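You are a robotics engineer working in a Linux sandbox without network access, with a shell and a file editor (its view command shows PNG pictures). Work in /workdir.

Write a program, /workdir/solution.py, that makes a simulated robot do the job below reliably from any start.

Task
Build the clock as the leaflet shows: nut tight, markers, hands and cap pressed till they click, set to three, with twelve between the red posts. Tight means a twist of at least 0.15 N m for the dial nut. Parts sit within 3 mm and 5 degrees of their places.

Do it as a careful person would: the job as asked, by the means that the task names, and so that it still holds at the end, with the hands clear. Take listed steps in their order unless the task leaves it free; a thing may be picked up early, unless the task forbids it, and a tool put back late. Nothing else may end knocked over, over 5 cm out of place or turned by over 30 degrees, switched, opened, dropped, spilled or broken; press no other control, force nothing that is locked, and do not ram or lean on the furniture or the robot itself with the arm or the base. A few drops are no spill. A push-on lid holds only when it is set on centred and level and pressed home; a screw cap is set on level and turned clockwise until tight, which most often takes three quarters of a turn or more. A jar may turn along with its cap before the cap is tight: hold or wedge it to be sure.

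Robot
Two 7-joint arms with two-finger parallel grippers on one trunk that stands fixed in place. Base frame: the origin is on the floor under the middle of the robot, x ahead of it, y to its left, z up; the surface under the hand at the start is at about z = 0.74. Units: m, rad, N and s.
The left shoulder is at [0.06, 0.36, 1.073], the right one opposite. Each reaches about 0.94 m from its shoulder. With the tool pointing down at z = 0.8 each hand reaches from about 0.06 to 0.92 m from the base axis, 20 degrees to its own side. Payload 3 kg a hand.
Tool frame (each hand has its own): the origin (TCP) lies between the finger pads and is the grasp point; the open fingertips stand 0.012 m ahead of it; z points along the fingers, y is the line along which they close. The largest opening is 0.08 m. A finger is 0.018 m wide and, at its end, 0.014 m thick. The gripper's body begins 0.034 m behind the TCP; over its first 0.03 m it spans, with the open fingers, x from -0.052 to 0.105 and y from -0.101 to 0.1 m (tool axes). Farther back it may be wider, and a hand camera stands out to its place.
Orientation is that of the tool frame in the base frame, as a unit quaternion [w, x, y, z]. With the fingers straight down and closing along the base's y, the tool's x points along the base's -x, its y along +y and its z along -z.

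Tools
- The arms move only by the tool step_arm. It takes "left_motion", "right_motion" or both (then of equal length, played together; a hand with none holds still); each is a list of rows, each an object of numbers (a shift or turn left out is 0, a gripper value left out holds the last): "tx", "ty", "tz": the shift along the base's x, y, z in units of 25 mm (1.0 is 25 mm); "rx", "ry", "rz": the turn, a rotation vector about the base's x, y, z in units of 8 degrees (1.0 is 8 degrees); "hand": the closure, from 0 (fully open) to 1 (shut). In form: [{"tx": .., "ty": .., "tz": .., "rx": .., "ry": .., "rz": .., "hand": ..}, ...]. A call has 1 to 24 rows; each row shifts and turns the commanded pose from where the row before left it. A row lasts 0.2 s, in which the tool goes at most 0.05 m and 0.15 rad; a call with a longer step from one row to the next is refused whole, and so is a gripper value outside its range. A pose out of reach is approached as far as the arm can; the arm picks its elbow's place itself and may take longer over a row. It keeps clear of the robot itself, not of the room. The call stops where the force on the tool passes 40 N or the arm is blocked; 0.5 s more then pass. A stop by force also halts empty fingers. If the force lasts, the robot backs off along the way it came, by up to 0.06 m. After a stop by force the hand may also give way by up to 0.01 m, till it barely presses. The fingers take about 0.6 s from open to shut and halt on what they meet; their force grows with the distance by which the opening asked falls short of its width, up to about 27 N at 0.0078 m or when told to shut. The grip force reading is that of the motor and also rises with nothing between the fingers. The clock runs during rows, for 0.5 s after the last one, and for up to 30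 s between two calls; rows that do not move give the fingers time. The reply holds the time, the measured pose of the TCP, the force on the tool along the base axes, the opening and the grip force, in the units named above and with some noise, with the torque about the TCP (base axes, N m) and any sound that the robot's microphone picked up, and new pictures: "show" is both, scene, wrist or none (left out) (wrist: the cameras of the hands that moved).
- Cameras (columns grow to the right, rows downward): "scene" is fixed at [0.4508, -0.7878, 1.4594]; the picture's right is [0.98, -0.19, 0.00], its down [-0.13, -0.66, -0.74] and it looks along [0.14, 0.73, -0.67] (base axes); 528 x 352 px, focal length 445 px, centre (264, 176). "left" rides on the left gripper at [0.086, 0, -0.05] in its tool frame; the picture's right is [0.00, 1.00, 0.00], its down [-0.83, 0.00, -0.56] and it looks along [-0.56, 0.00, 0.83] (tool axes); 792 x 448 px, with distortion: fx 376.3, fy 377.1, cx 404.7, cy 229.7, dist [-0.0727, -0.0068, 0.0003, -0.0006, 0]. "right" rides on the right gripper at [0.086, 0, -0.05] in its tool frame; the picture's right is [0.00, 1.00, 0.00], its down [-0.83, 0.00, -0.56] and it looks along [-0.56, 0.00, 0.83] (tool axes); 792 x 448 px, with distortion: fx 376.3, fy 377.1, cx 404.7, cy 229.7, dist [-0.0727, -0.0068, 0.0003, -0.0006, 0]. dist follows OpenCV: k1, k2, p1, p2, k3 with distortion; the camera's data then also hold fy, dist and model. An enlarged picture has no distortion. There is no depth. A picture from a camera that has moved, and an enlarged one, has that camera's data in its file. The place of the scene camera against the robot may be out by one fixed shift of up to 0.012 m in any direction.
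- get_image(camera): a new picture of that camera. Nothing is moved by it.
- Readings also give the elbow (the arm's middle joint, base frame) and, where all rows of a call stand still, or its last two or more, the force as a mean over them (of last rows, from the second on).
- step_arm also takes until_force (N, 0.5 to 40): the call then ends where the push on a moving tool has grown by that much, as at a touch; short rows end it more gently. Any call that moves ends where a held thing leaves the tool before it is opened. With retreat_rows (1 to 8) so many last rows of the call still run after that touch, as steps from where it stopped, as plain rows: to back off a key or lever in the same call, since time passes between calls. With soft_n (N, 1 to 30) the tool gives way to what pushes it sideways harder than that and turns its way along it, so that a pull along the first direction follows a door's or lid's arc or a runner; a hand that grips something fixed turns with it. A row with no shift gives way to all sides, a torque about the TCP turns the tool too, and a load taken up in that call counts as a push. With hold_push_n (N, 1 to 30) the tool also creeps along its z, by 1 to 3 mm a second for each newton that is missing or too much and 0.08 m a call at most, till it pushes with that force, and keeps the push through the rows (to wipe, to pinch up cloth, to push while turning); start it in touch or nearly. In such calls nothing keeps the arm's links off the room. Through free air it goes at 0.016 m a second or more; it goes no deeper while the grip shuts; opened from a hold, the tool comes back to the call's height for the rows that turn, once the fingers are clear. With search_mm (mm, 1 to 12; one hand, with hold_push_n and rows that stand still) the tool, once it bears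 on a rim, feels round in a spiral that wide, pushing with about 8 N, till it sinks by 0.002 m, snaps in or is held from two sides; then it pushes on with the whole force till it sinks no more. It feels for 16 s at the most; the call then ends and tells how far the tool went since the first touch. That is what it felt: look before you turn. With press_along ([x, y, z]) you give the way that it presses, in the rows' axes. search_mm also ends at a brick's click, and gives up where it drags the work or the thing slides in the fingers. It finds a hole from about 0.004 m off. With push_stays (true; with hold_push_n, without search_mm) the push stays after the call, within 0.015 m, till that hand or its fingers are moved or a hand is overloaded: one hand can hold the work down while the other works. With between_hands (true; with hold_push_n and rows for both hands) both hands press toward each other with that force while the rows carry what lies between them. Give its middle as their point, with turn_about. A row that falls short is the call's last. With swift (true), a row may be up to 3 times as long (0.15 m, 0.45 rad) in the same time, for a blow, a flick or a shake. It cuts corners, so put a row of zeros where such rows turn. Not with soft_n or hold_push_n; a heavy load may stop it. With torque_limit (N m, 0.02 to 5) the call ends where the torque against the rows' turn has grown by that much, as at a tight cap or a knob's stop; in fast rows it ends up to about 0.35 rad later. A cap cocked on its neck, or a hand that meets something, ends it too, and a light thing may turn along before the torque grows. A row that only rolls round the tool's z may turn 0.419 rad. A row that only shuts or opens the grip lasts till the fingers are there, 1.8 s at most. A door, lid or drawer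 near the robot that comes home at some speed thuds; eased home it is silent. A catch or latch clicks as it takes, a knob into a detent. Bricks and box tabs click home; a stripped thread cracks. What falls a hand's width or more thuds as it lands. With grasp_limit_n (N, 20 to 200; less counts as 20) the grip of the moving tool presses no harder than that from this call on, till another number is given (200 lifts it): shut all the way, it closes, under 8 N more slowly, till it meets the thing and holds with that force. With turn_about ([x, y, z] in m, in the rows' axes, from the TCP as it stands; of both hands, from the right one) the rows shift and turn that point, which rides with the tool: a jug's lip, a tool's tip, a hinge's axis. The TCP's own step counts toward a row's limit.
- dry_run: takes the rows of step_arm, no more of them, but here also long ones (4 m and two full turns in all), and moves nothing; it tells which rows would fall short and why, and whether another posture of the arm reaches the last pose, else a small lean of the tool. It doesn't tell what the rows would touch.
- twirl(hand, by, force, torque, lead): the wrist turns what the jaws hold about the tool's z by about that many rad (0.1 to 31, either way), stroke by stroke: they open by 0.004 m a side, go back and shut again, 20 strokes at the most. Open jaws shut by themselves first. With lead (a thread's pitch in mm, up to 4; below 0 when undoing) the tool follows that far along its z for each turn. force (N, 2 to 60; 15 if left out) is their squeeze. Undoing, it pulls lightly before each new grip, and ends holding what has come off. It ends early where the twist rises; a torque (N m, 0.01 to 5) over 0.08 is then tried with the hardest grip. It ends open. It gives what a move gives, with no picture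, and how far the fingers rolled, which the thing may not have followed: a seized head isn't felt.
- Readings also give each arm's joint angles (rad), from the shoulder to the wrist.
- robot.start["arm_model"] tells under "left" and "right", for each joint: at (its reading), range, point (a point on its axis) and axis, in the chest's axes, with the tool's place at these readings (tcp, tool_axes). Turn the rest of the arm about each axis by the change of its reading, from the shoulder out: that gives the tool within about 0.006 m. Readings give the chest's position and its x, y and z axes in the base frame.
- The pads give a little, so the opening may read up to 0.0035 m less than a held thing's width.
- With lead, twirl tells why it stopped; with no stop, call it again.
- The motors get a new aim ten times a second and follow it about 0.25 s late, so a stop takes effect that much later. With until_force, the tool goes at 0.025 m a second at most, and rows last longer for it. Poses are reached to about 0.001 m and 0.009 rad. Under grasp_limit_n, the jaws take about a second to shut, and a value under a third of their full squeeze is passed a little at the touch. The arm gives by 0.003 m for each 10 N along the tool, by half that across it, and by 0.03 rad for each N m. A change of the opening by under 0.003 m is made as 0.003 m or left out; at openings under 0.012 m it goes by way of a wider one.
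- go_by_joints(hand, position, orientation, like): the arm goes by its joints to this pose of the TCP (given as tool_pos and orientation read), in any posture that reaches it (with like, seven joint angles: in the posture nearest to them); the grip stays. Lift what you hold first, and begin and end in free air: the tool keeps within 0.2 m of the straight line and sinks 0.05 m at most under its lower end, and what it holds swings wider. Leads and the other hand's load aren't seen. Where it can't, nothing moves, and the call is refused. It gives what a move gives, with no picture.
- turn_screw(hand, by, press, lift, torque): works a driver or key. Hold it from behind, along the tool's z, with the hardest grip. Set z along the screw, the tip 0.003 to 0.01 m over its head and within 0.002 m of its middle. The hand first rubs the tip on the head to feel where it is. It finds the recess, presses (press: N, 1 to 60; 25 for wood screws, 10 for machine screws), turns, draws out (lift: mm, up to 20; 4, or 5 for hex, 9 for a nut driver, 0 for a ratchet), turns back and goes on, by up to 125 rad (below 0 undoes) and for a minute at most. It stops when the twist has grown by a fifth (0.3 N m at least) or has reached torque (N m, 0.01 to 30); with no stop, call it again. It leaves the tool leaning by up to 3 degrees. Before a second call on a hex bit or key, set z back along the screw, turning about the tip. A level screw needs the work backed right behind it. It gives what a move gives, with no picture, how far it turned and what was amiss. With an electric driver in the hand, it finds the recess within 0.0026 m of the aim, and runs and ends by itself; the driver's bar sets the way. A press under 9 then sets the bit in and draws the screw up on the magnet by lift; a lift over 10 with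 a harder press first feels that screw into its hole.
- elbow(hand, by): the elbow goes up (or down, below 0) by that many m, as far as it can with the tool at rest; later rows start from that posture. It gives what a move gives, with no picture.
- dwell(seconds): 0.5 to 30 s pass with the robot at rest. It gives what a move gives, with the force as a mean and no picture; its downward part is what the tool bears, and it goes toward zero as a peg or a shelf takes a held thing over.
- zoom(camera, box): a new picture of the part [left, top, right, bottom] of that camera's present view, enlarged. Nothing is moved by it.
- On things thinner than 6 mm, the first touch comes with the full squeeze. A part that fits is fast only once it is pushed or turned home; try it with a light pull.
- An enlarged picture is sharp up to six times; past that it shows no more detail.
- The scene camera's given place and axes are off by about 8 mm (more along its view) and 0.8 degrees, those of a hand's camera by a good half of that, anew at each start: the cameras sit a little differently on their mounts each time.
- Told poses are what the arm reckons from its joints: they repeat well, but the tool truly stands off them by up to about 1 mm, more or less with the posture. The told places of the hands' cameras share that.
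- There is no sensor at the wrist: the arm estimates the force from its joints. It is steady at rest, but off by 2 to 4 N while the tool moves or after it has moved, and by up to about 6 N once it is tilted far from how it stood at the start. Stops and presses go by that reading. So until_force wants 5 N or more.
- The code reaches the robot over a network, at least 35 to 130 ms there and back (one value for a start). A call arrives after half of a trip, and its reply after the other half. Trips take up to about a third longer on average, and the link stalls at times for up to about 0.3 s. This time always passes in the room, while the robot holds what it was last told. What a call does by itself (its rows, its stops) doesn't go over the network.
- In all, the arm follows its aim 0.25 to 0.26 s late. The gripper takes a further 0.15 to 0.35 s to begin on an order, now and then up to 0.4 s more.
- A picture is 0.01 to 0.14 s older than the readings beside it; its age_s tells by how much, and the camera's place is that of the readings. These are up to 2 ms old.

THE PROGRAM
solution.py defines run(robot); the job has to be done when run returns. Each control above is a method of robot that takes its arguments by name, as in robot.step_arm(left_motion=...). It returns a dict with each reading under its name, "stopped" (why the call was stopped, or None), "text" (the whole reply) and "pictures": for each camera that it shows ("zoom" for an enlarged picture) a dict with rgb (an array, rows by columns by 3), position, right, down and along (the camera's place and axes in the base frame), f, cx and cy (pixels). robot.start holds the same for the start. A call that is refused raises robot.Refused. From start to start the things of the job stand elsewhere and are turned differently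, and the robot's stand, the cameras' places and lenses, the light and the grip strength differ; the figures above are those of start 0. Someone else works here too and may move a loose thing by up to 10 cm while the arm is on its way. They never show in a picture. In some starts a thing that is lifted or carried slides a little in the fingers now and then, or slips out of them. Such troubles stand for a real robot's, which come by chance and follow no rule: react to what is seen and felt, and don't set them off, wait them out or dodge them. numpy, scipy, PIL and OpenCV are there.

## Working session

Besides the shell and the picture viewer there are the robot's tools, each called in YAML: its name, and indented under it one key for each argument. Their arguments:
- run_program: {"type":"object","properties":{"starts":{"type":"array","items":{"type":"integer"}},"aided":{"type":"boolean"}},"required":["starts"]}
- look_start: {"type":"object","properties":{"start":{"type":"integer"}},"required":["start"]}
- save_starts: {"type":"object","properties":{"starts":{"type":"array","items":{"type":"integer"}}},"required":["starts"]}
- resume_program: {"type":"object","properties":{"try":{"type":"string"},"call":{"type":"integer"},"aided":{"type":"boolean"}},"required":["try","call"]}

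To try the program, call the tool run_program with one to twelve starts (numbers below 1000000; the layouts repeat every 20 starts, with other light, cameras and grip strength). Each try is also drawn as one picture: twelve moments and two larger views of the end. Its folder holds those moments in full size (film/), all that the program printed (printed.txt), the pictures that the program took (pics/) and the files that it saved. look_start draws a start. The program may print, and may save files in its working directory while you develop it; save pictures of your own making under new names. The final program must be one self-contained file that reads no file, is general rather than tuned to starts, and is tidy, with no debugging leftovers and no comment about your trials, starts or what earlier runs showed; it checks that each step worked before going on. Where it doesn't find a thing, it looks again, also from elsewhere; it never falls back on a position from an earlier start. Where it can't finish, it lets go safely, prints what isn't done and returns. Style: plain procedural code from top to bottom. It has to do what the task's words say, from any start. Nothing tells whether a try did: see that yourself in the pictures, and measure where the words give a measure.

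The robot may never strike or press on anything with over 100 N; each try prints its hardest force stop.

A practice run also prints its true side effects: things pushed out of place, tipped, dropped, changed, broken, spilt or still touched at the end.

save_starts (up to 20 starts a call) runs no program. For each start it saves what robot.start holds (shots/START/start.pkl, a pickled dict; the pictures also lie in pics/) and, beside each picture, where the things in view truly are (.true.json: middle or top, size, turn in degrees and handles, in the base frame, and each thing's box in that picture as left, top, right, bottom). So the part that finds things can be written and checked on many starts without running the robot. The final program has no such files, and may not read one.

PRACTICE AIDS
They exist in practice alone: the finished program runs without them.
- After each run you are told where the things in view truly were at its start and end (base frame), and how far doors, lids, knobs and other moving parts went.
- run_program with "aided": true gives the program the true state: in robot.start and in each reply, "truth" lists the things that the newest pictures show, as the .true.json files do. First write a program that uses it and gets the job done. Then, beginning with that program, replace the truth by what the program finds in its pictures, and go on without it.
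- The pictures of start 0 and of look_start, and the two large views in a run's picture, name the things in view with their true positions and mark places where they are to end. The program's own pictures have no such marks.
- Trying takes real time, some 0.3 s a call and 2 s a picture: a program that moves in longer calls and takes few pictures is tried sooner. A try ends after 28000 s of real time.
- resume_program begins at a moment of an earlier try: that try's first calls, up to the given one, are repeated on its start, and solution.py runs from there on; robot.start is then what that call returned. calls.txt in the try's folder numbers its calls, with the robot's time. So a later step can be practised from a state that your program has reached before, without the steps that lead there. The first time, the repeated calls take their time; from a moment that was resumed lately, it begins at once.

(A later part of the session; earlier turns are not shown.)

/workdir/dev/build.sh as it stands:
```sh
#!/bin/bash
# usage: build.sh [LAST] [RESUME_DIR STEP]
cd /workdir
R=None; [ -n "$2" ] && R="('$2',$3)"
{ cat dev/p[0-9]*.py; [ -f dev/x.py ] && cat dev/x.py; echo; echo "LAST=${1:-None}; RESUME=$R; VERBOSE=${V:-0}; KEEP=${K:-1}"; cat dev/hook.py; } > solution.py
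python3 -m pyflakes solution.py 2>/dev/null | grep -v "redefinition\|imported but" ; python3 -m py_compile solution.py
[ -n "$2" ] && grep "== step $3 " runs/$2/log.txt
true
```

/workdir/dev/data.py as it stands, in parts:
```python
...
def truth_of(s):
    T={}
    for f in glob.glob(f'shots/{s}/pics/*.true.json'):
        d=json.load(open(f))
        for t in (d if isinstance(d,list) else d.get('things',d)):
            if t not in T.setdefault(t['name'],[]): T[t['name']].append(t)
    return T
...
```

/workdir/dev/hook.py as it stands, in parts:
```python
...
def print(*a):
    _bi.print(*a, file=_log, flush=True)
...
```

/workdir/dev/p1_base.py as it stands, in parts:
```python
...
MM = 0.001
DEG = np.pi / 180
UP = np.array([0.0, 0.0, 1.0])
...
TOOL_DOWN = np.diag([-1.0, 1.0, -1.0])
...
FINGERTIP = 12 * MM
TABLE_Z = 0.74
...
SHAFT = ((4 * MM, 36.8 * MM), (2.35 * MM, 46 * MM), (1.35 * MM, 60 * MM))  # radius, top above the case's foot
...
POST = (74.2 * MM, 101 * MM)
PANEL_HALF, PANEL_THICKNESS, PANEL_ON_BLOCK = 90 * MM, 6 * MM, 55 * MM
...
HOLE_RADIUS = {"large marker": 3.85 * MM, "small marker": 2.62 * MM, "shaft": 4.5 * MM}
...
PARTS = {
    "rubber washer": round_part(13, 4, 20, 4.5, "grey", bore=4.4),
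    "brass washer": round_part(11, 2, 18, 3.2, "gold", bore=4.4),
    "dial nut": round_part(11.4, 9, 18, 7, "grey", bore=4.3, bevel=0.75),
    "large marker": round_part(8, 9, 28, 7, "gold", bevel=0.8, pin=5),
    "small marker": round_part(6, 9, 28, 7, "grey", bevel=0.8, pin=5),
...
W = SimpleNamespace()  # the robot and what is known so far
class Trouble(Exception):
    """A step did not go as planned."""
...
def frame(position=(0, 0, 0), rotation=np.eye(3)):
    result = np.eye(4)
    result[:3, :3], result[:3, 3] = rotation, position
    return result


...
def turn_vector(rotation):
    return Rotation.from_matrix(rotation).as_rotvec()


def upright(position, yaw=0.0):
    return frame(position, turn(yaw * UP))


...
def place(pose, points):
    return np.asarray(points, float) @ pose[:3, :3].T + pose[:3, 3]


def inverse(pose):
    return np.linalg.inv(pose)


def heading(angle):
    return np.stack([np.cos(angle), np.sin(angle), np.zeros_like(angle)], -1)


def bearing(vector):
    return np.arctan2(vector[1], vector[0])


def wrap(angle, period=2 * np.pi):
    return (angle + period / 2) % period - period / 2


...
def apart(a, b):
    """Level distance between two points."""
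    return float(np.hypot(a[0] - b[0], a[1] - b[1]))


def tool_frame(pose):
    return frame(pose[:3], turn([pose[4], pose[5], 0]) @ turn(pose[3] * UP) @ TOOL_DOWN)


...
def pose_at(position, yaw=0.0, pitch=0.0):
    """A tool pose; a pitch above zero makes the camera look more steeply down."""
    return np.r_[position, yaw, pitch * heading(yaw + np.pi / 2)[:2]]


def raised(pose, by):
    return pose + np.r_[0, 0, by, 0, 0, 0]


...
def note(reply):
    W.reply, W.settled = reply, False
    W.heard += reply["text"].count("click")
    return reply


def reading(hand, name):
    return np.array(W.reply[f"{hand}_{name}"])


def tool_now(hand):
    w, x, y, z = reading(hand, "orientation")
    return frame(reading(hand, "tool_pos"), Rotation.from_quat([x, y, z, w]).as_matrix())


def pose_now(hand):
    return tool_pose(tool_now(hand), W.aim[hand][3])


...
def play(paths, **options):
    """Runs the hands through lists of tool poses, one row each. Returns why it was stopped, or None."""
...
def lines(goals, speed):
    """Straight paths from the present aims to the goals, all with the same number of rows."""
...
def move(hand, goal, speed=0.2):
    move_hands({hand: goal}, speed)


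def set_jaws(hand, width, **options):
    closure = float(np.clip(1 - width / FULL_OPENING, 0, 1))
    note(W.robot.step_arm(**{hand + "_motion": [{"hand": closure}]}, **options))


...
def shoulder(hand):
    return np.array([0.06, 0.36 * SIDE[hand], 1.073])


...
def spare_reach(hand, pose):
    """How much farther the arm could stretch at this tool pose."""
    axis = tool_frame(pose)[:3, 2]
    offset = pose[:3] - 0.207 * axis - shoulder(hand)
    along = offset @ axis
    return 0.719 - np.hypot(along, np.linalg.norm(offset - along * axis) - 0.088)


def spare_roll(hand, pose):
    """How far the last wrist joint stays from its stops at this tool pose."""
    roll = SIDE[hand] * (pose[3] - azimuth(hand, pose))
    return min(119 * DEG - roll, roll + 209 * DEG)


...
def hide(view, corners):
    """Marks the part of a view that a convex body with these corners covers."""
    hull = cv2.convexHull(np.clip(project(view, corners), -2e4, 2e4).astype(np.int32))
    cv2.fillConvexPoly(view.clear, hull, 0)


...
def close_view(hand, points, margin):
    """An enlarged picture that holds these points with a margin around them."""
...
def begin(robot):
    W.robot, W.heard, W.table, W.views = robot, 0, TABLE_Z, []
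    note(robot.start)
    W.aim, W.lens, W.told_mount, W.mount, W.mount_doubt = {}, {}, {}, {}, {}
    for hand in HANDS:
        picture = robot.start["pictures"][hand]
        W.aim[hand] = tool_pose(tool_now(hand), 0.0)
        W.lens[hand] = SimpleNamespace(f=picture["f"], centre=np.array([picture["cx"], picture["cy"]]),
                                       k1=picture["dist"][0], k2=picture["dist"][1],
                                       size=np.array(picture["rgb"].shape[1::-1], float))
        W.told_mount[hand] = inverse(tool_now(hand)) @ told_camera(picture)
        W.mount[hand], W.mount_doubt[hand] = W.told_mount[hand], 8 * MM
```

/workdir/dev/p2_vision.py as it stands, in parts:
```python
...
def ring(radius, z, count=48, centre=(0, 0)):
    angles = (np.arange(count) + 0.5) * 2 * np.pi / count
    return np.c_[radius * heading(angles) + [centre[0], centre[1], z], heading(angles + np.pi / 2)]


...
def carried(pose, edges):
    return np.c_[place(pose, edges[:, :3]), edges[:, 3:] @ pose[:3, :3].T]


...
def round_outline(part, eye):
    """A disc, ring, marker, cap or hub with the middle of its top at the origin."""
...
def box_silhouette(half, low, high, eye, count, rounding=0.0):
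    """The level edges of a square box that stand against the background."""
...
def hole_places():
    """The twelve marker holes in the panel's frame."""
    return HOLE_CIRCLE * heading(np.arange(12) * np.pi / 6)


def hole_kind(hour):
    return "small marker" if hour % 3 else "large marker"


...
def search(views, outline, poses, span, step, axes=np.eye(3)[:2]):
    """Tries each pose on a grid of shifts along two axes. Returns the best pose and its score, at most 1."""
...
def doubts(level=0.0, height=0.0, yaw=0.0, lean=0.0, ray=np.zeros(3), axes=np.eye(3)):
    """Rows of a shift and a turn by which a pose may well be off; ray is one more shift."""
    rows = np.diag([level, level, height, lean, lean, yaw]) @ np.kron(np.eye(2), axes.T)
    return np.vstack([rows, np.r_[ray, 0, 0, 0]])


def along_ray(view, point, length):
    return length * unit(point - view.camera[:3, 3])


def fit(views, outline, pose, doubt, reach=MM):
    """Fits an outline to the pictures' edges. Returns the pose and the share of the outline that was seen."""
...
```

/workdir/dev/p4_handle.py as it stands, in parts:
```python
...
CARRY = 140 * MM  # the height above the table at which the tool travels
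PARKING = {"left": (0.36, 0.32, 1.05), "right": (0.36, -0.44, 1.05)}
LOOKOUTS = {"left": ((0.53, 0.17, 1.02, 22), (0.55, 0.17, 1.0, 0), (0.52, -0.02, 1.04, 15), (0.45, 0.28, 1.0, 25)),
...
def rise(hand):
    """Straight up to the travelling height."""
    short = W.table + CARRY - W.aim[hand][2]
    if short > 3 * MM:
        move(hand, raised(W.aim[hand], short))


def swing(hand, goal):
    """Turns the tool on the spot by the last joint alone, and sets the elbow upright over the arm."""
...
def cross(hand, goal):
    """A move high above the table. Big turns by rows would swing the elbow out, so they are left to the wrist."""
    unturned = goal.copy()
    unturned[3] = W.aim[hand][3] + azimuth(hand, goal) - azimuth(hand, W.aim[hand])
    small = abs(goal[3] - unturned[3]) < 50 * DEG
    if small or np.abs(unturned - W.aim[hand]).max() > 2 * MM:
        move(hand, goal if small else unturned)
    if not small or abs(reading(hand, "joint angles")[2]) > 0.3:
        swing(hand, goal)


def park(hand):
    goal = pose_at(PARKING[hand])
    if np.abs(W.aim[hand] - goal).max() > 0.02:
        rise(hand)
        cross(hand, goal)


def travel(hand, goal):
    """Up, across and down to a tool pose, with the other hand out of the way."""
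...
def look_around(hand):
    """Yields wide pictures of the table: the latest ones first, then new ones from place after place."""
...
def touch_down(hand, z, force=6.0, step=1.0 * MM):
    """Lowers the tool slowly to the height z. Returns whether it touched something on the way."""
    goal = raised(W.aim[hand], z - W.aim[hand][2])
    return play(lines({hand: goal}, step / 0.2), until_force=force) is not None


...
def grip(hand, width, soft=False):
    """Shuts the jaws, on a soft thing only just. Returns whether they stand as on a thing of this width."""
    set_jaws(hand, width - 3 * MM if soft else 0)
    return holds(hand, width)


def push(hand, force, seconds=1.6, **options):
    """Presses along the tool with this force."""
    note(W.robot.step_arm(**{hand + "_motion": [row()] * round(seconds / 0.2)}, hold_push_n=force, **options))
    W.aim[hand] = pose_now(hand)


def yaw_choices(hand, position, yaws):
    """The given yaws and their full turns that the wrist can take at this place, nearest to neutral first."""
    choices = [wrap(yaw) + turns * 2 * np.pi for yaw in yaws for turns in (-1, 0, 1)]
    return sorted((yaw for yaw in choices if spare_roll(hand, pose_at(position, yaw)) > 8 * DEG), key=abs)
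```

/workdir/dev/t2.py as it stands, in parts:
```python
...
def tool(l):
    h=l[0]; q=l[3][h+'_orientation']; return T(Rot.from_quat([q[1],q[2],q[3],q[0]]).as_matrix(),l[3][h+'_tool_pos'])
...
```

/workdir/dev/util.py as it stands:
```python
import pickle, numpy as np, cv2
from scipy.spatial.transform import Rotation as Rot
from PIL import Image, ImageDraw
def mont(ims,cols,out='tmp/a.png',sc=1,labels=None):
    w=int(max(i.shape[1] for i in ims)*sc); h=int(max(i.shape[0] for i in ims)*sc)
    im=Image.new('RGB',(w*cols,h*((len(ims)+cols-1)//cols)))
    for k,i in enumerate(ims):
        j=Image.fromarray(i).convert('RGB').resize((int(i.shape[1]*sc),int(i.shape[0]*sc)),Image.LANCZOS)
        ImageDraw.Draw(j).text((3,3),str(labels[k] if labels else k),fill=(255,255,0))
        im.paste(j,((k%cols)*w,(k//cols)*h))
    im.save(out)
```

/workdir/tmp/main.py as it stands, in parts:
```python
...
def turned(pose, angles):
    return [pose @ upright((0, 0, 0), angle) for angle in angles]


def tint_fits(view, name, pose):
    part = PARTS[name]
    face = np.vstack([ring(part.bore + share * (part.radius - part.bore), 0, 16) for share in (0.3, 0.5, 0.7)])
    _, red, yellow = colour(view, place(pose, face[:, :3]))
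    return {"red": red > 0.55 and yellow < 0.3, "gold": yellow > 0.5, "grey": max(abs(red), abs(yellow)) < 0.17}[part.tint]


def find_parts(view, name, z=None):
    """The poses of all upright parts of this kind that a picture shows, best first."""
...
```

View /workdir/tmp/a.png

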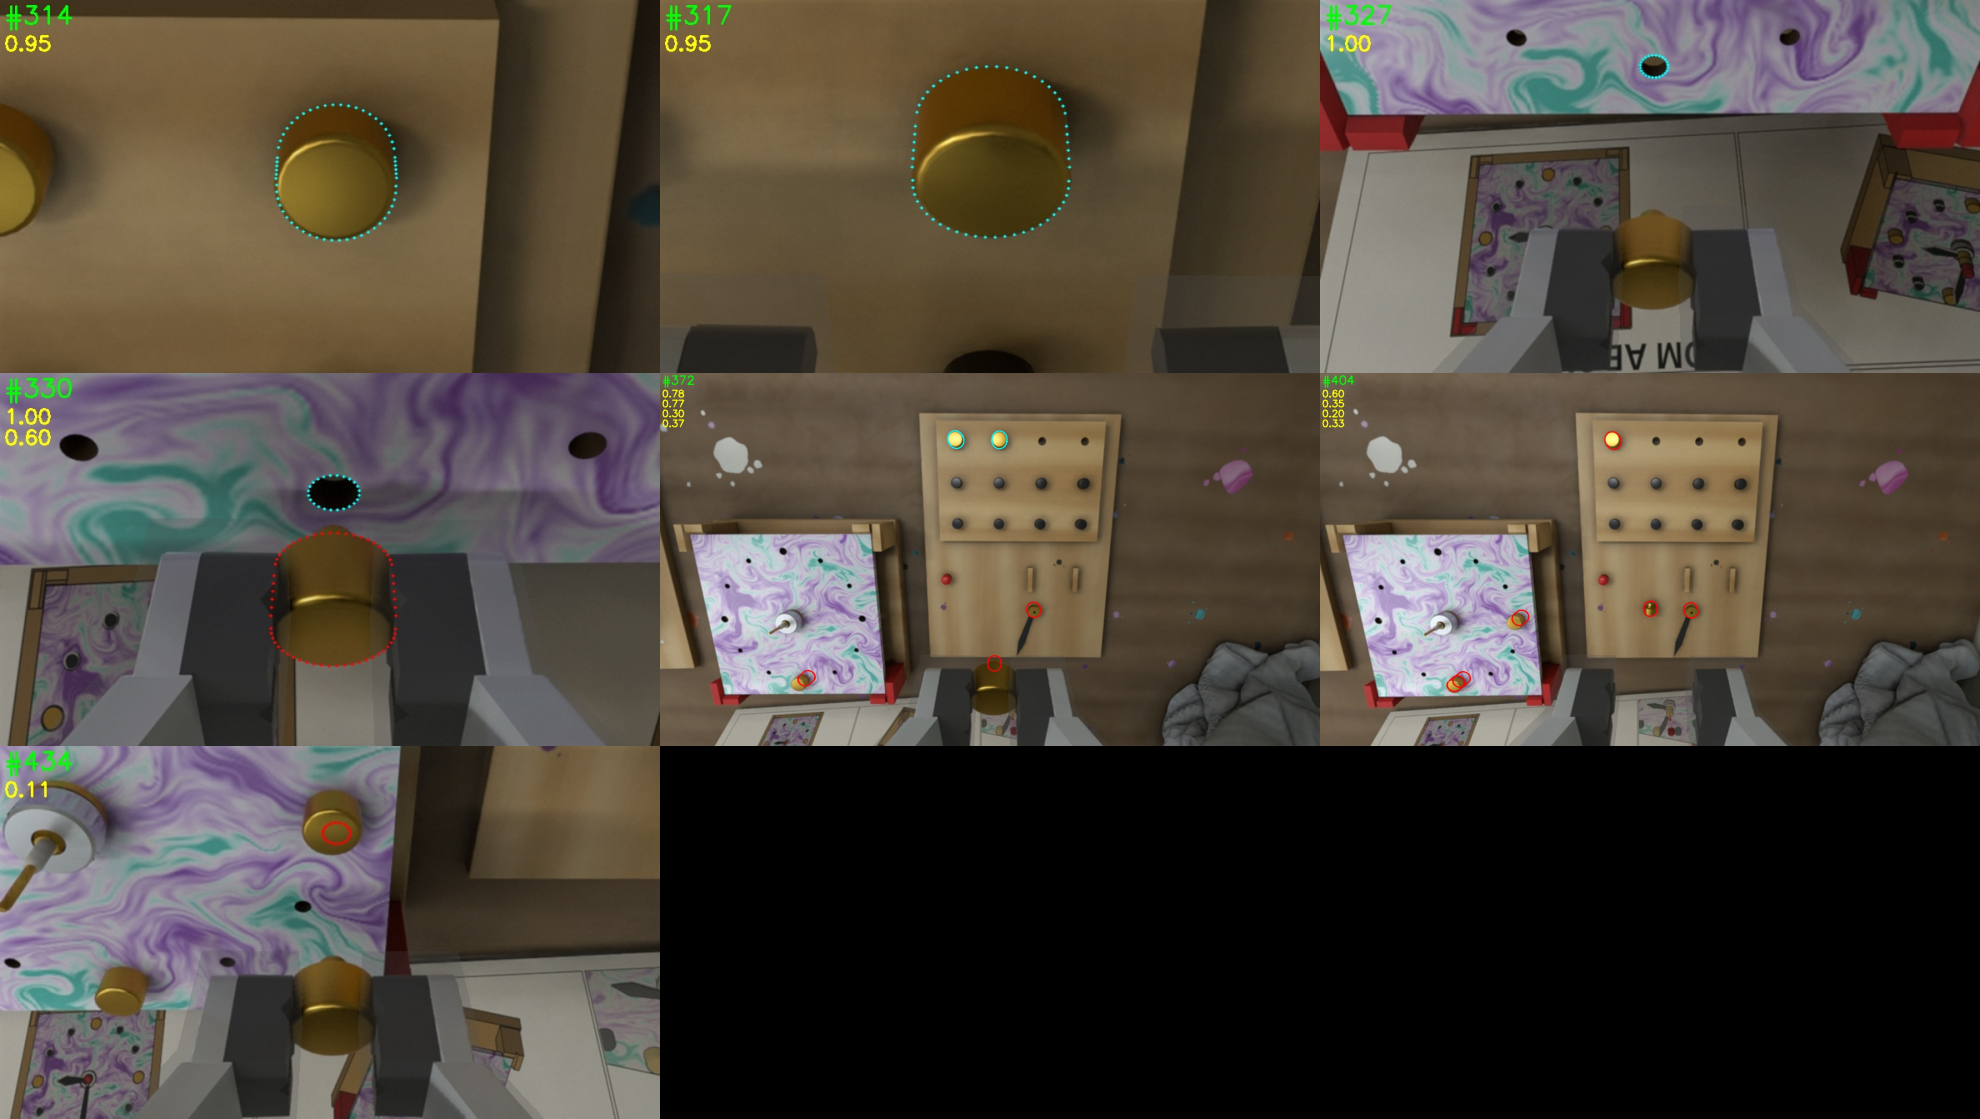

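```bash
cd /workdir; cat > dev/t8.py <<'EOF'
exec(open('dev/data.py').read())
for s in range(20):
    T=truth_of(s)
    pos=lambda t:np.array(t.get('middle',t.get('top')))
    c=T['clock cradle'][0]; C=pos(c); yaw=c['turn']*DEG if 'turn' in c else [v for k,v in c.items() if 'turn' in k][0]*DEG
    P=upright([C[0],C[1],.814],yaw+np.pi/2)
    L=[spare_reach('left',pose_at(p)) for p in place(P,hole_places())]
    R=[spare_reach('right',pose_at(p)) for p in place(P,hole_places())]
    sr=lambda h,p,z=.77: round(1000*spare_reach(h,pose_at([p[0],p[1],z])))
    lm=sorted([sr('right',pos(t)) for t in T['large marker']])[::-1]; sm=sorted([sr('right',pos(t)) for t in T['small marker']])[::-1]
    print(s,np.round(C[:2]*1000),'shaftL',sr('left',C,.82),'R',sr('right',C,.82),'needR',[h for h in range(12) if L[h]<.02],'minR',round(min(R)*1000),'Rlarge',lm,'Rsmall',sm[:4],'nut',np.round((pos(T['dial nut'][0])-C)[:2]*1000),sr('right',pos(T['dial nut'][0])),'rub',sr('right',pos(T['rubber washer'][0])))
EOF
python3 dev/t8.py
```

```text
Traceback (most recent call last):
  File "/workdir/dev/t8.py", line 5, in <module>
    c=T['clock cradle'][0]; C=pos(c); yaw=c['turn']*DEG if 'turn' in c else [v for k,v in c.items() if 'turn' in k][0]*DEG
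                                                                            ~~~~~~~~~~~~~~~~~~~~~~~~~~~~~~~~~~~~~~~^^^
IndexError: list index out of range
```

```bash
cd /workdir; python3 -c "
exec(open('dev/data.py').read()); print(truth_of(0)['clock cradle'])"
```

```text
[{'name': 'clock cradle', 'centre': [0.66, -0.115, 0.772], 'size': [0.206, 0.206, 0.063], 'yaw': -81.0, 'tilt': 0, 'foot_top_z': [0.74, 0.803], 'box': [242, 147, 366, 250]}, {'name': 'clock cradle', 'centre': [0.66, -0.115, 0.772], 'size': [0.206, 0.206, 0.063], 'yaw': -81.0, 'tilt': 0, 'foot_top_z': [0.74, 0.803], 'box': [402, 26, 636, 253]}, {'name': 'clock cradle', 'centre': [0.66, -0.115, 0.772], 'size': [0.206, 0.206, 0.063], 'yaw': -81.0, 'tilt': 0, 'foot_top_z': [0.74, 0.803], 'box': [-42, 197, 200, 380]}]
```

```bash
cd /workdir; sed -i "s/pos=lambda t:np.array(t.get('middle',t.get('top')))/pos=lambda t:np.array(t['centre'])/; s/yaw=c\['turn'\].*/yaw=c['yaw']*DEG/" dev/t8.py; sed -i "s/sr('right',pos(t)) for t in T\['large marker'\]\]/sr('right',p) for p in {tuple(pos(t)) for t in T['large marker']}]/; s/sr('right',pos(t)) for t in T\['small marker'\]\]/sr('right',p) for p in {tuple(pos(t)) for t in T['small marker']}]/" dev/t8.py; python3 dev/t8.py
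```

```text
0 [ 660. -115.] shaftL 40 R 157 needR [0, 8, 9, 10, 11] minR 86 Rlarge [176, 146, 114, 81] Rsmall [142, 114, 83, 51] nut [ 10. 215.] 36 rub -29
1 [484. -16.] shaftL 238 R 259 needR [] minR 185 Rlarge [178, 139, 98, 58] Rsmall [154, 116, 78, 55] nut [ 63. 207.] 65 rub -20
2 [593. -65.] shaftL 124 R 196 needR [] minR 123 Rlarge [173, 136, 98, 59] Rsmall [146, 111, 74, 48] nut [ 20. 208.] 53 rub -29
3 [636. -62.] shaftL 91 R 157 needR [8] minR 84 Rlarge [106, 74, 40, 6] Rsmall [74, 43, 11, -20] nut [ 78. 214.] -30 rub -100
4 [678.  -2.] shaftL 89 R 91 needR [8] minR 19 Rlarge [103, 67, 31, -7] Rsmall [74, 40, 5, -23] nut [-18. 207.] -23 rub -101
5 [682. -64.] shaftL 53 R 116 needR [3, 4, 5, 6] minR 45 Rlarge [149, 116, 81, 45] Rsmall [118, 86, 53, 23] nut [-28. 216.] 16 rub -56
6 [ 517. -105.] shaftL 153 R 281 needR [] minR 209 Rlarge [270, 232, 193, 153] Rsmall [245, 209, 171, 147] nut [ -7. 210.] 152 rub 70
7 [ 570. -125.] shaftL 101 R 243 needR [] minR 171 Rlarge [212, 177, 142, 105] Rsmall [182, 149, 115, 86] nut [ 46. 243.] 67 rub 7
8 [ 593. -129.] shaftL 82 R 224 needR [9, 10, 11] minR 151 Rlarge [175, 143, 109, 74] Rsmall [144, 113, 80, 50] nut [ 55. 223.] 57 rub -30
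9 [ 652. -119.] shaftL 44 R 166 needR [2, 3, 4, 5, 6] minR 95 Rlarge [172, 138, 102, 66] Rsmall [141, 109, 75, 46] nut [ 13. 218.] 41 rub -33
10 [ 512. -119.] shaftL 147 R 292 needR [] minR 219 Rlarge [252, 211, 171, 129] Rsmall [230, 191, 152, 130] nut [ 32. 217.] 133 rub 57
11 [ 619. -106.] shaftL 78 R 191 needR [7, 8, 9] minR 118 Rlarge [224, 192, 157, 121] Rsmall [193, 162, 128, 99] nut [-16. 202.] 91 rub 20
12 [ 592. -118.] shaftL 90 R 220 needR [1] minR 148 Rlarge [214, 178, 140, 102] Rsmall [187, 152, 115, 89] nut [ 16. 209.] 90 rub 11
13 [586. -86.] shaftL 116 R 212 needR [] minR 139 Rlarge [210, 175, 140, 103] Rsmall [180, 147, 113, 84] nut [ 39. 187.] 71 rub 6
14 [593. -47.] shaftL 135 R 187 needR [] minR 114 Rlarge [202, 165, 126, 87] Rsmall [176, 140, 103, 78] nut [-47. 211.] 85 rub 1
15 [ 603. -171.] shaftL 46 R 230 needR [3, 4, 5, 6] minR 157 Rlarge [204, 173, 140, 106] Rsmall [171, 141, 110, 78] nut [ 27. 274.] 66 rub -1
16 [523. -60.] shaftL 180 R 253 needR [] minR 180 Rlarge [202, 165, 126, 87] Rsmall [176, 140, 103, 78] nut [ 37. 215.] 82 rub 1
17 [627.  10.] shaftL 139 R 128 needR [] minR 55 Rlarge [133, 96, 58, 19] Rsmall [107, 71, 34, 8] nut [-17. 195.] 12 rub -69
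18 [572. -77.] shaftL 132 R 220 needR [] minR 149 Rlarge [177, 141, 105, 67] Rsmall [149, 115, 79, 52] nut [ 48. 215.] 51 rub -26
19 [ 490. -110.] shaftL 168 R 307 needR [] minR 234 Rlarge [254, 217, 178, 138] Rsmall [229, 193, 155, 130] nut [ 42. 218.] 134 rub 54
```

```bash
cd /workdir; cp -r dev dev_ctx2; python3 - <<'EOF'
def sub(p, old, new):
    s=open(p).read(); assert s.count(old)==1, (p, old, s.count(old)); open(p,'w').write(s.replace(old,new))
p='dev/p1_base.py'
sub(p,'''    W.heard += reply["text"].count("click")''','''    W.clicks += any(word in line for line in reply["text"].splitlines() if line.startswith("heard")
                    for word in ("snap", "click"))''')
sub(p,'''    W.robot, W.heard, W.table, W.views = robot, 0, TABLE_Z, []''','''    W.robot, W.clicks, W.table, W.views, W.held, W.filled = robot, 0, TABLE_Z, [], None, set()
    W.cradle = W.movement = W.panel = None''')
sub(p,'''def set_jaws(hand''','''def lift(hand, by, speed=0.1):
    """Straight up from a touch or a press, after which the aim is no longer known."""
    play(lines({hand: raised(W.aim[hand], by)}, speed))
    W.aim[hand] = pose_now(hand)


def set_jaws(hand''')
p='dev/p4_handle.py'
sub(p,'''PARKING = {"left": (0.36, 0.32, 1.05)''','''PARKING = {"left": (0.5, 0.35, 1.2)''')
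sub(p,'''    short = W.table + CARRY - W.aim[hand][2]
    if short > 3 * MM:
        move(hand, raised(W.aim[hand], short))''','''    for _ in range(2):
        short = W.table + CARRY - W.aim[hand][2]
        if short > 3 * MM:
            lift(hand, short, 0.2)''')
sub(p,'''    if not small or abs(reading(hand, "joint angles")[2]) > 0.3:
        swing(hand, goal)
''','''    if abs(reading(hand, "joint angles")[2]) > 0.3:
        high = raised(goal, max(0.0, W.table + 0.22 - goal[2]))
        move(hand, raised(W.aim[hand], high[2] - goal[2]))
        swing(hand, high)
        move(hand, goal)
    elif not small:
        swing(hand, goal)
''')
sub(p,'''def yaw_choices(''','''def clearance(pose):
    """How far the underside of the hand's body and camera stays from the clock at this tool pose."""
    body = [(x, y, -34) for x in np.linspace(-52, 52, 5) for y in np.linspace(-101, 101, 15)]
    camera = [(x, y, -34) for x in (70, 88, 105) for y in (-35, 0, 35)]
    points = place(inverse(W.cradle) @ tool_frame(pose), np.array(body + camera) * MM)
    level = np.abs(points[:, :2]).max(1)
    return min(np.maximum(level - half, points[:, 2] - top).min() for half, top in ((POST[1], 70 * MM), (12 * MM, 98 * MM)))


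def yaw_choices(''')
EOF
cat > dev/p6_parts.py <<'EOF'


# ---------------------------------------------------------------- picking up the round parts

def part_size(part):
    return part.blade[-1][0] if len(part.blade) else part.radius


def part_doubts(part, level, height):
    return doubts(level, height, 3 * DEG if len(part.blade) else 0.0)


def hide_part(view, part, pose, margin=MM):
    hide(view, place(pose, np.vstack([ring(part.radius + margin, z, 12)[:, :3] for z in (margin, -part.height - margin)])))
    if part.pin:
        hide(view, place(pose, np.vstack([ring(3.5 * MM, -part.height - z, 12)[:, :3] for z in (0, part.pin)])))
    if len(part.blade):
        hide(view, place(pose, [(x, side * (y + margin), -part.height) for x, y in part.blade for side in (-1, 1)]
                         + [(0, side * 4 * MM, -part.height) for side in (-1, 1)]))


def measure_part(hand, name, rough, yaw):
    """Comes down over a part, looking at it from two heights. Returns its pose, or None if it is not there."""
    part, pose, views = PARTS[name], rough, []
    outline = partial(round_outline, part)
    for height, span in ((W.table + CARRY - rough[2, 3], 12 * MM), (FINGERTIP + 22 * MM, 6 * MM)):
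        travel(hand, pose_at(pose[:3, 3] + height * UP, yaw))
        views.append(close_view(hand, place(pose, [(0, 0, 0), (part_size(part), 0, 0)]), part.radius + span + 4 * MM))
        pose = search(views[-1:], outline, [pose], span, 0.5 * MM)[0]
        doubt = part_doubts(part, MM, 0) + doubts(ray=along_ray(views[-1], pose[:3, 3], 3 * MM))
        pose, seen = fit(views[-1:], outline, pose, doubt)
        if seen < 0.5:
            print("   not there", name, pose[:3, 3] * 1000, round(seen, 2))
            return None
    pose, seen = fit(views, outline, pose, part_doubts(part, 2 * MM, 3 * MM), 2 * MM)
    print("   part", name, pose[:3, 3] * 1000, round(seen, 2), [bool(tint_fits(view, name, pose)) for view in views])
    return pose if seen > 0.6 and any(tint_fits(view, name, pose) for view in views) else None


def grip_pose(part, pose, yaw):
    return pose_at(pose[:3, 3] + (FINGERTIP - part.grip) * UP, yaw)


def grip_yaw(hand, name, pose, pointing):
    """The tool's yaw for taking a part: clear of the clock, and across the blade of a hand that is to point a given way."""
    part, position, blade = PARTS[name], pose[:3, 3], bearing(pose[:, 0])
    if len(part.blade):
        yaws = [yaw for yaw in yaw_choices(hand, position, [blade, blade + np.pi])
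                if yaw_choices(hand, W.cradle[:3, 3], [yaw + pointing - blade])]
    else:
        yaws = yaw_choices(hand, position, np.arange(-90, 91, 15) * DEG)
    return max(yaws, key=lambda yaw: min(clearance(grip_pose(part, pose, yaw)), 8 * MM) - abs(yaw) * MM, default=None)


def take_part(hand, name, rough, yaw):
    """Picks up a round part by its rim, if it is there."""
    part = PARTS[name]
    set_jaws(hand, 2 * part.radius + 10 * MM)
    pose = measure_part(hand, name, rough, yaw)
    if pose is None:
        return
    goal = grip_pose(part, pose, yaw + wrap(bearing(pose[:, 0]) - bearing(rough[:, 0])))
    move(hand, raised(goal, part.grip + 4 * MM), 0.1)
    if touch_down(hand, goal[2], step=2 * MM):
        lift(hand, 0.7 * MM)
    if pose_now(hand)[2] > goal[2] + part.grip / 2 or not grip(hand, 2 * part.radius, name == "rubber washer"):
        set_jaws(hand, 2 * part.radius + 10 * MM)
        raise Trouble(f"the {name} could not be gripped")
    W.held = SimpleNamespace(hand=hand, name=name, pose=inverse(tool_now(hand)) @ pose, home=W.aim[hand].copy())
    W.held.pose[1, 3] = 0
    print("   grip", W.held.pose[:3, 3] * 1000, round(goal[3] / DEG), round(clearance(goal) * 1000))
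    move(hand, raised(W.aim[hand], 10 * MM), 0.025)
    rise(hand)


def fetch(name, hand, pointing=None):
    """Gets a part of this kind into the hand, unless it is still there from an earlier attempt."""
    part = PARTS[name]
    for view in look_around(hand) if W.held is None else []:
        for rough in sorted(find_parts(view, name), key=lambda pose: apart(pose[:3, 3], shoulder(hand))):
            for seen in W.views:
                hide_part(seen, part, rough, 4 * MM)
            yaw = grip_yaw(hand, name, rough, pointing)
            if yaw is not None and spare_reach(hand, grip_pose(part, rough, yaw)) > 5 * MM:
                take_part(hand, name, rough, yaw)
            if W.held is not None:
                return
    if W.held is None:
        raise Trouble(f"the {name} was not found")


def measure_held(view):
    """Measures again how the part sits in the jaws, and masks it in the picture."""
    part, held = PARTS[W.held.name], W.held.pose
    outline = partial(round_outline, part)
    axes = view.tool[:3, :3]
    pose = search([view], outline, [view.tool @ held], 3 * MM, 0.3 * MM, axes.T[:2])[0]
    doubt = np.vstack([doubts(2 * MM, 0.1 * MM, 3 * DEG * bool(len(part.blade)), axes=axes)])
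    pose, seen = fit([view], outline, pose, doubt, 0.7 * MM)
    again = inverse(view.tool) @ pose
    print("   held", again[:3, 3] * 1000, "was", held[:3, 3] * 1000, turn_vector(again[:3, :3] @ held[:3, :3].T) / DEG, round(seen, 2))
    W.held.pose = again
    hide_part(view, part, pose)


def tool_with(position, yaw):
    """The tool pose at this yaw that has the held part upright, with the middle of its foot at a position."""
    pose = pose_at(np.zeros(3), yaw)
    axis = (tool_frame(pose) @ W.held.pose)[:3, 2]
    pose[4:] = np.cross(axis, UP)[:2] / np.sinc(np.arccos(np.clip(axis[2], -1, 1)) / np.pi)
    pose[:3] = position - place(tool_frame(pose) @ W.held.pose, [0, 0, -PARTS[W.held.name].height])
    return pose


def held_point():
    return place(tool_now(W.held.hand), W.held.pose[:3, 3])


def let_go():
    hand, part = W.held.hand, PARTS[W.held.name]
    set_jaws(hand, 2 * part.radius + 8 * MM)
    W.held = None
    lift(hand, 30 * MM)


def part_at(hand, name, foot, yaw=0.0, span=4 * MM):
    """Looks whether a part stands with its foot near this point. Returns the pose of its foot, or None."""
    part = PARTS[name]
    outline = partial(round_outline, part)
    view = close_view(hand, place(upright(foot, yaw), [(0, 0, part.height), (part_size(part), 0, 0)]), part.radius + 10 * MM)
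    poses = [upright(foot + (part.height + rise) * UP, yaw) for rise in np.arange(-MM, span, 0.4 * MM)]
    pose = search([view], outline, poses, 0.8 * MM, 0.4 * MM)[0]
    if len(part.blade):
        pose = search([view], outline, turned(pose, np.arange(-180, 180) * DEG), 0, 0.4 * MM)[0]
    pose, seen = fit([view], outline, pose, part_doubts(part, 0.2 * MM, MM), 0.7 * MM)
    pose = pose @ frame(-part.height * UP)
    print("   sits", name, (pose[:3, 3] - foot) * 1000, round(wrap(bearing(pose[:, 0]) - yaw) / DEG, 1), round(seen, 2))
    return pose if seen > 0.5 else None


# ---------------------------------------------------------------- putting parts on the shaft

def shaft_point(height):
    return place(W.movement, [0, 0, height])


def measure_shaft(views, covered):
    outline = partial(shaft_outline, above=covered)
    pose = search(views, outline, [W.movement], 4 * MM, 0.4 * MM)[0]
    pose, seen = fit(views, outline, pose, doubts(MM, 0.3 * MM), 0.6 * MM)
    print("   shaft", pose[:3, 3] * 1000, (pose - W.movement)[:3, 3] * 1000, round(seen, 2))
    if seen < 0.5:
        raise Trouble("the shaft is not where it was")
    W.movement = pose


def blade_yaw(pointing):
    """The tool's yaw over the clock at which the held hand points this way."""
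    hand = W.held.hand
    yaw = pointing - bearing((TOOL_DOWN @ W.held.pose[:3, :3])[:, 0])
    choices = [wrap(yaw) + turns * 2 * np.pi for turns in (-1, 0, 1)]
    return max(choices, key=lambda choice: spare_roll(hand, pose_at(W.movement[:3, 3], choice)))


def over_shaft(seat, pointing=None):
    """Brings the held part just over the shaft's tip, measuring both. Returns the tool pose that has it on its seat."""
    hand, part, views = W.held.hand, PARTS[W.held.name], []
    yaw = 0.0 if pointing is None else blade_yaw(pointing)
    aside = max((yaw - 50 * DEG, yaw + 50 * DEG), key=lambda look: spare_roll(hand, pose_at(W.movement[:3, 3], look)))
    for look in (aside, yaw):
        beside = 13 * MM * bool(len(part.blade)) * heading(look + np.pi / 2)
        (move if views else travel)(hand, tool_with(shaft_point(SHAFT[-1][1]) + 10 * MM * UP + beside, look))
        tip = place(tool_now(hand) @ W.held.pose, [part_size(part), 0, -part.height])
        views.append(close_view(hand, [shaft_point(seat), held_point(), tip], part.radius + 6 * MM))
        measure_held(views[-1])
    measure_shaft(views, seat)
    yaw = 0.0 if pointing is None else blade_yaw(pointing)
    move(hand, tool_with(shaft_point(SHAFT[-1][1] + 2 * MM), yaw), 0.05)
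    return tool_with(shaft_point(seat), yaw)


def slide_on(hand, goal, slack):
    """Lowers the held part to within some slack of its seat, feeling for the opening where it bears on a rim."""
    for _ in range(4):
        touch_down(hand, goal[2] - 2.5 * MM, step=1.5 * MM)
        print("   down", (pose_now(hand) - goal)[:3] * 1000)
        if pose_now(hand)[2] < goal[2] + slack:
            return
        push(hand, 8, search_mm=3)
        print("   searched", (pose_now(hand) - goal)[:3] * 1000)
        if pose_now(hand)[2] < goal[2] + slack:
            return
    raise Trouble(f"the {W.held.name} does not go on")


def fit_washer(name):
    fetch(name, "left")
    hand = W.held.hand
    slide_on(hand, over_shaft(SEATS[name]), 4 * MM)
    let_go()
    part_at(hand, name, shaft_point(SEATS[name]))


def press_with_fingers(hand, top, gap):
    """Presses on a part's top with the fingertips, this far apart."""
    yaw = W.aim[hand][3]
    set_jaws(hand, gap)
    move(hand, pose_at(top + (FINGERTIP + 4 * MM) * UP, yaw), 0.1)
    touch_down(hand, top[2] + FINGERTIP - 3 * MM)
    push(hand, 30)
    print("   top press", (pose_now(hand)[:3] - top - FINGERTIP * UP) * 1000)
    lift(hand, 30 * MM)


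def press_home(hand, goal, foot):
    name, clicks = W.held.name, W.clicks
    push(hand, 20)
    print("   pushed", (pose_now(hand) - goal)[:3] * 1000, W.clicks - clicks)
    let_go()
    if W.clicks == clicks:
        press_with_fingers(hand, foot + PARTS[name].height * UP, 6 * MM * bool(PARTS[name].bore))
    print("   clicks", W.clicks - clicks)


def fit_hand(name, hand, hour):
    pointing = bearing(W.cradle[:, 0]) - hour * np.pi / 6
    fetch(name, hand, pointing)
    goal = over_shaft(SEATS[name], pointing)
    slide_on(hand, goal, 5 * MM)
    press_home(hand, goal, shaft_point(SEATS[name]))
    part_at(hand, name, shaft_point(SEATS[name]), pointing)


def fit_cap():
    hand, name = "left", "cap"
    fetch(name, hand)
    goal = over_shaft(SEATS[name])
    slide_on(hand, goal, 4 * MM)
    press_home(hand, goal, shaft_point(SEATS[name]))
    part_at(hand, name, shaft_point(SEATS[name]))


# ---------------------------------------------------------------- the markers

def hole_point(hour):
    return place(W.panel, hole_places()[hour])


def dial_outline(eye):
    """The panel's edges, its empty holes and the markers in the others."""
    edges = [box_silhouette(PANEL_HALF, -PANEL_THICKNESS, 0, eye, 20)]
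    for hour, centre in enumerate(hole_places()):
        part = PARTS[hole_kind(hour)]
        top = centre + part.height * UP
        edges.append(carried(frame(top), round_outline(part, eye - top))[::3] if hour in W.filled
                     else ring(HOLE_RADIUS[hole_kind(hour)], 0, 20, centre))
    return np.vstack(edges)


def over_hole(hour):
    """Brings the held marker just over its hole, measuring both. Returns the tool pose that has it on its seat."""
    hand, part = W.held.hand, PARTS[W.held.name]
    travel(hand, tool_with(hole_point(hour) + 60 * MM * UP, 0.0))
    view = close_view(hand, hole_point(hour), 70 * MM)
    hide_part(view, part, view.tool @ W.held.pose, 3 * MM)
    pose = search([view], dial_outline, [W.panel], 5 * MM, 0.5 * MM)[0]
    pose, seen = fit([view], dial_outline, pose, doubts(2 * MM, MM, DEG))
    print("   dial", (pose - W.panel)[:3, 3] * 1000, round(seen, 2))
    if seen < 0.5:
        raise Trouble("the panel is not where it was")
    W.panel = pose
    move(hand, tool_with(hole_point(hour) + (part.pin + 9 * MM) * UP, 0.0))
    views = [view, close_view(hand, [hole_point(hour), held_point()], 14 * MM)]
    measure_held(views[-1])
    outline = partial(hole_outline, hole_kind(hour))
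    hole = search(views[-1:], outline, [upright(hole_point(hour))], 3 * MM, 0.3 * MM)[0]
    hole, seen = fit(views[-1:], outline, hole, doubts(MM, 0.3 * MM), 0.6 * MM)
    print("   hole", hour, (hole[:3, 3] - hole_point(hour)) * 1000, round(seen, 2))
    if seen < 0.6:
        raise Trouble("the hole is not to be seen")
    move(hand, tool_with(hole[:3, 3] + (part.pin + 1.5 * MM) * UP, 0.0), 0.03)
    return tool_with(hole[:3, 3], 0.0)


def marker_hand(hour):
    return "left" if spare_reach("left", pose_at(hole_point(hour) + 14 * MM * UP)) > 20 * MM else "right"


def set_marker(hour, hand=None):
    hand, name = hand or marker_hand(hour), hole_kind(hour)
    fetch(name, hand)
    goal = over_hole(hour)
    slide_on(hand, goal, 3 * MM)
    press_home(hand, goal, hole_point(hour))
    W.filled.add(hour)
    part_at(hand, name, hole_point(hour))
EOF
sed -i 's/^HOLE_RADIUS = \(.*\)$/HOLE_RADIUS = \1\nSEATS = {"rubber washer": CASE_HEIGHT, "brass washer": 26.3 * MM, "dial nut": 28.3 * MM,  # above the case'"'"'s foot\n         "hour hand": 37.5 * MM, "minute hand": 46 * MM, "cap": 54 * MM}/' dev/p1_base.py
cat > dev/p9_run.py <<'EOF'


STEPS = [("calibrating the left camera", partial(calibrate, "left")),
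         ("calibrating the right camera", partial(calibrate, "right")),
         ("movement", seat_movement),
         ("rubber washer", partial(fit_washer, "rubber washer")),
         ("panel", seat_panel),
         ("brass washer", partial(fit_washer, "brass washer"))]
EOF
cat > dev/x.py <<'EOF'

def neutral():
    W.filled, W.held, W.clicks = set(), None, 0
    W.views.clear()
    park("left")

def note(reply, _note=note):
    W.clicks = getattr(W, "clicks", 0)
    return _note(reply)

STEPS += [("x", None)] * 3 + [("neutral", neutral)] + [(f"marker {h}", partial(set_marker, h, "right" if h in (9, 10) else None)) for h in (0, 9, 3, 6, 10, 1, 2, 4, 5, 7, 8, 11)]
STEPS += [("hour", partial(fit_hand, "hour hand", "right", 3)), ("minute", partial(fit_hand, "minute hand", "left", 0)), ("cap", fit_cap)]
EOF
K=1 dev/build.sh 25 019_start14 9
```

```text
== step 9 end call 299
```

resume_program:
  try: "019_start14"
  call: 299

```text
start 14: the program ran to its end; ended at 1111 s after 450 calls; force stops 0; side effects: none; picture: runs/023_start14/film.png
truly, at the start (base frame, m): clock cradle middle [0.593, -0.047, 0.772], turned -89.0 degrees; clock movement middle [0.373, -0.304, 0.78], turned -90.0 degrees; rubber washer middle [0.56, 0.264, 0.758], turned -90.0 degrees; poured panel middle [0.584, -0.327, 0.792], turned -89.0 degrees; brass washer middle [0.56, 0.21, 0.757], turned -90.0 degrees; dial nut middle [0.546, 0.164, 0.753], turned 83.0 degrees; large marker middle [0.405, 0.264, 0.761], turned -90.0 degrees; small marker middle [0.449, 0.264, 0.761], turned -90.0 degrees; small marker middle [0.449, 0.218, 0.761], turned -90.0 degrees; large marker middle [0.405, 0.218, 0.761], turned -90.0 degrees; small marker middle [0.449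, 0.172, 0.761], turned -90.0 degrees; small marker middle [0.449, 0.126, 0.761], turned -90.0 degrees; large marker middle [0.405, 0.172, 0.761], turned -90.0 degrees; small marker middle [0.493, 0.264, 0.761], turned -90.0 degrees; small marker middle [0.493, 0.218, 0.761], turned -90.0 degrees; large marker middle [0.405, 0.126, 0.761], turned -90.0 degrees
truly, at the end (base frame, m): clock cradle middle [0.59, -0.047, 0.772], turned -89.0 degrees; clock movement middle [0.599, -0.047, 0.804], turned -90.0 degrees; poured panel middle [0.589, -0.046, 0.797], turned -89.0 degrees; brass washer middle [0.589, -0.047, 0.801], turned -91.0 degrees; dial nut middle [0.59, -0.047, 0.807], turned 50.0 degrees; large marker middle [0.662, -0.045, 0.802], turned -89.0 degrees; small marker middle [0.651, -0.009, 0.802], turned -89.0 degrees; small marker middle [0.624, 0.018, 0.802], turned -90.0 degrees; large marker middle [0.588, 0.027, 0.802], turned -89.0 degrees; small marker middle [0.551, 0.016, 0.802], turned -90.0 degrees; small marker middle [0.626, -0.109, 0.802], turned -60.0 degrees; large marker middle [0.516, -0.048, 0.802], turned -89.0 degrees; small marker middle [0.525, -0.011, 0.802], turned -90.0 degrees; small marker middle [0.526, -0.084, 0.802], turned -90.0 degrees; large marker middle [0.59, -0.119, 0.802], turned -89.0 degrees; small marker middle [0.553, -0.11, 0.802], turned -90.0 degrees
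```

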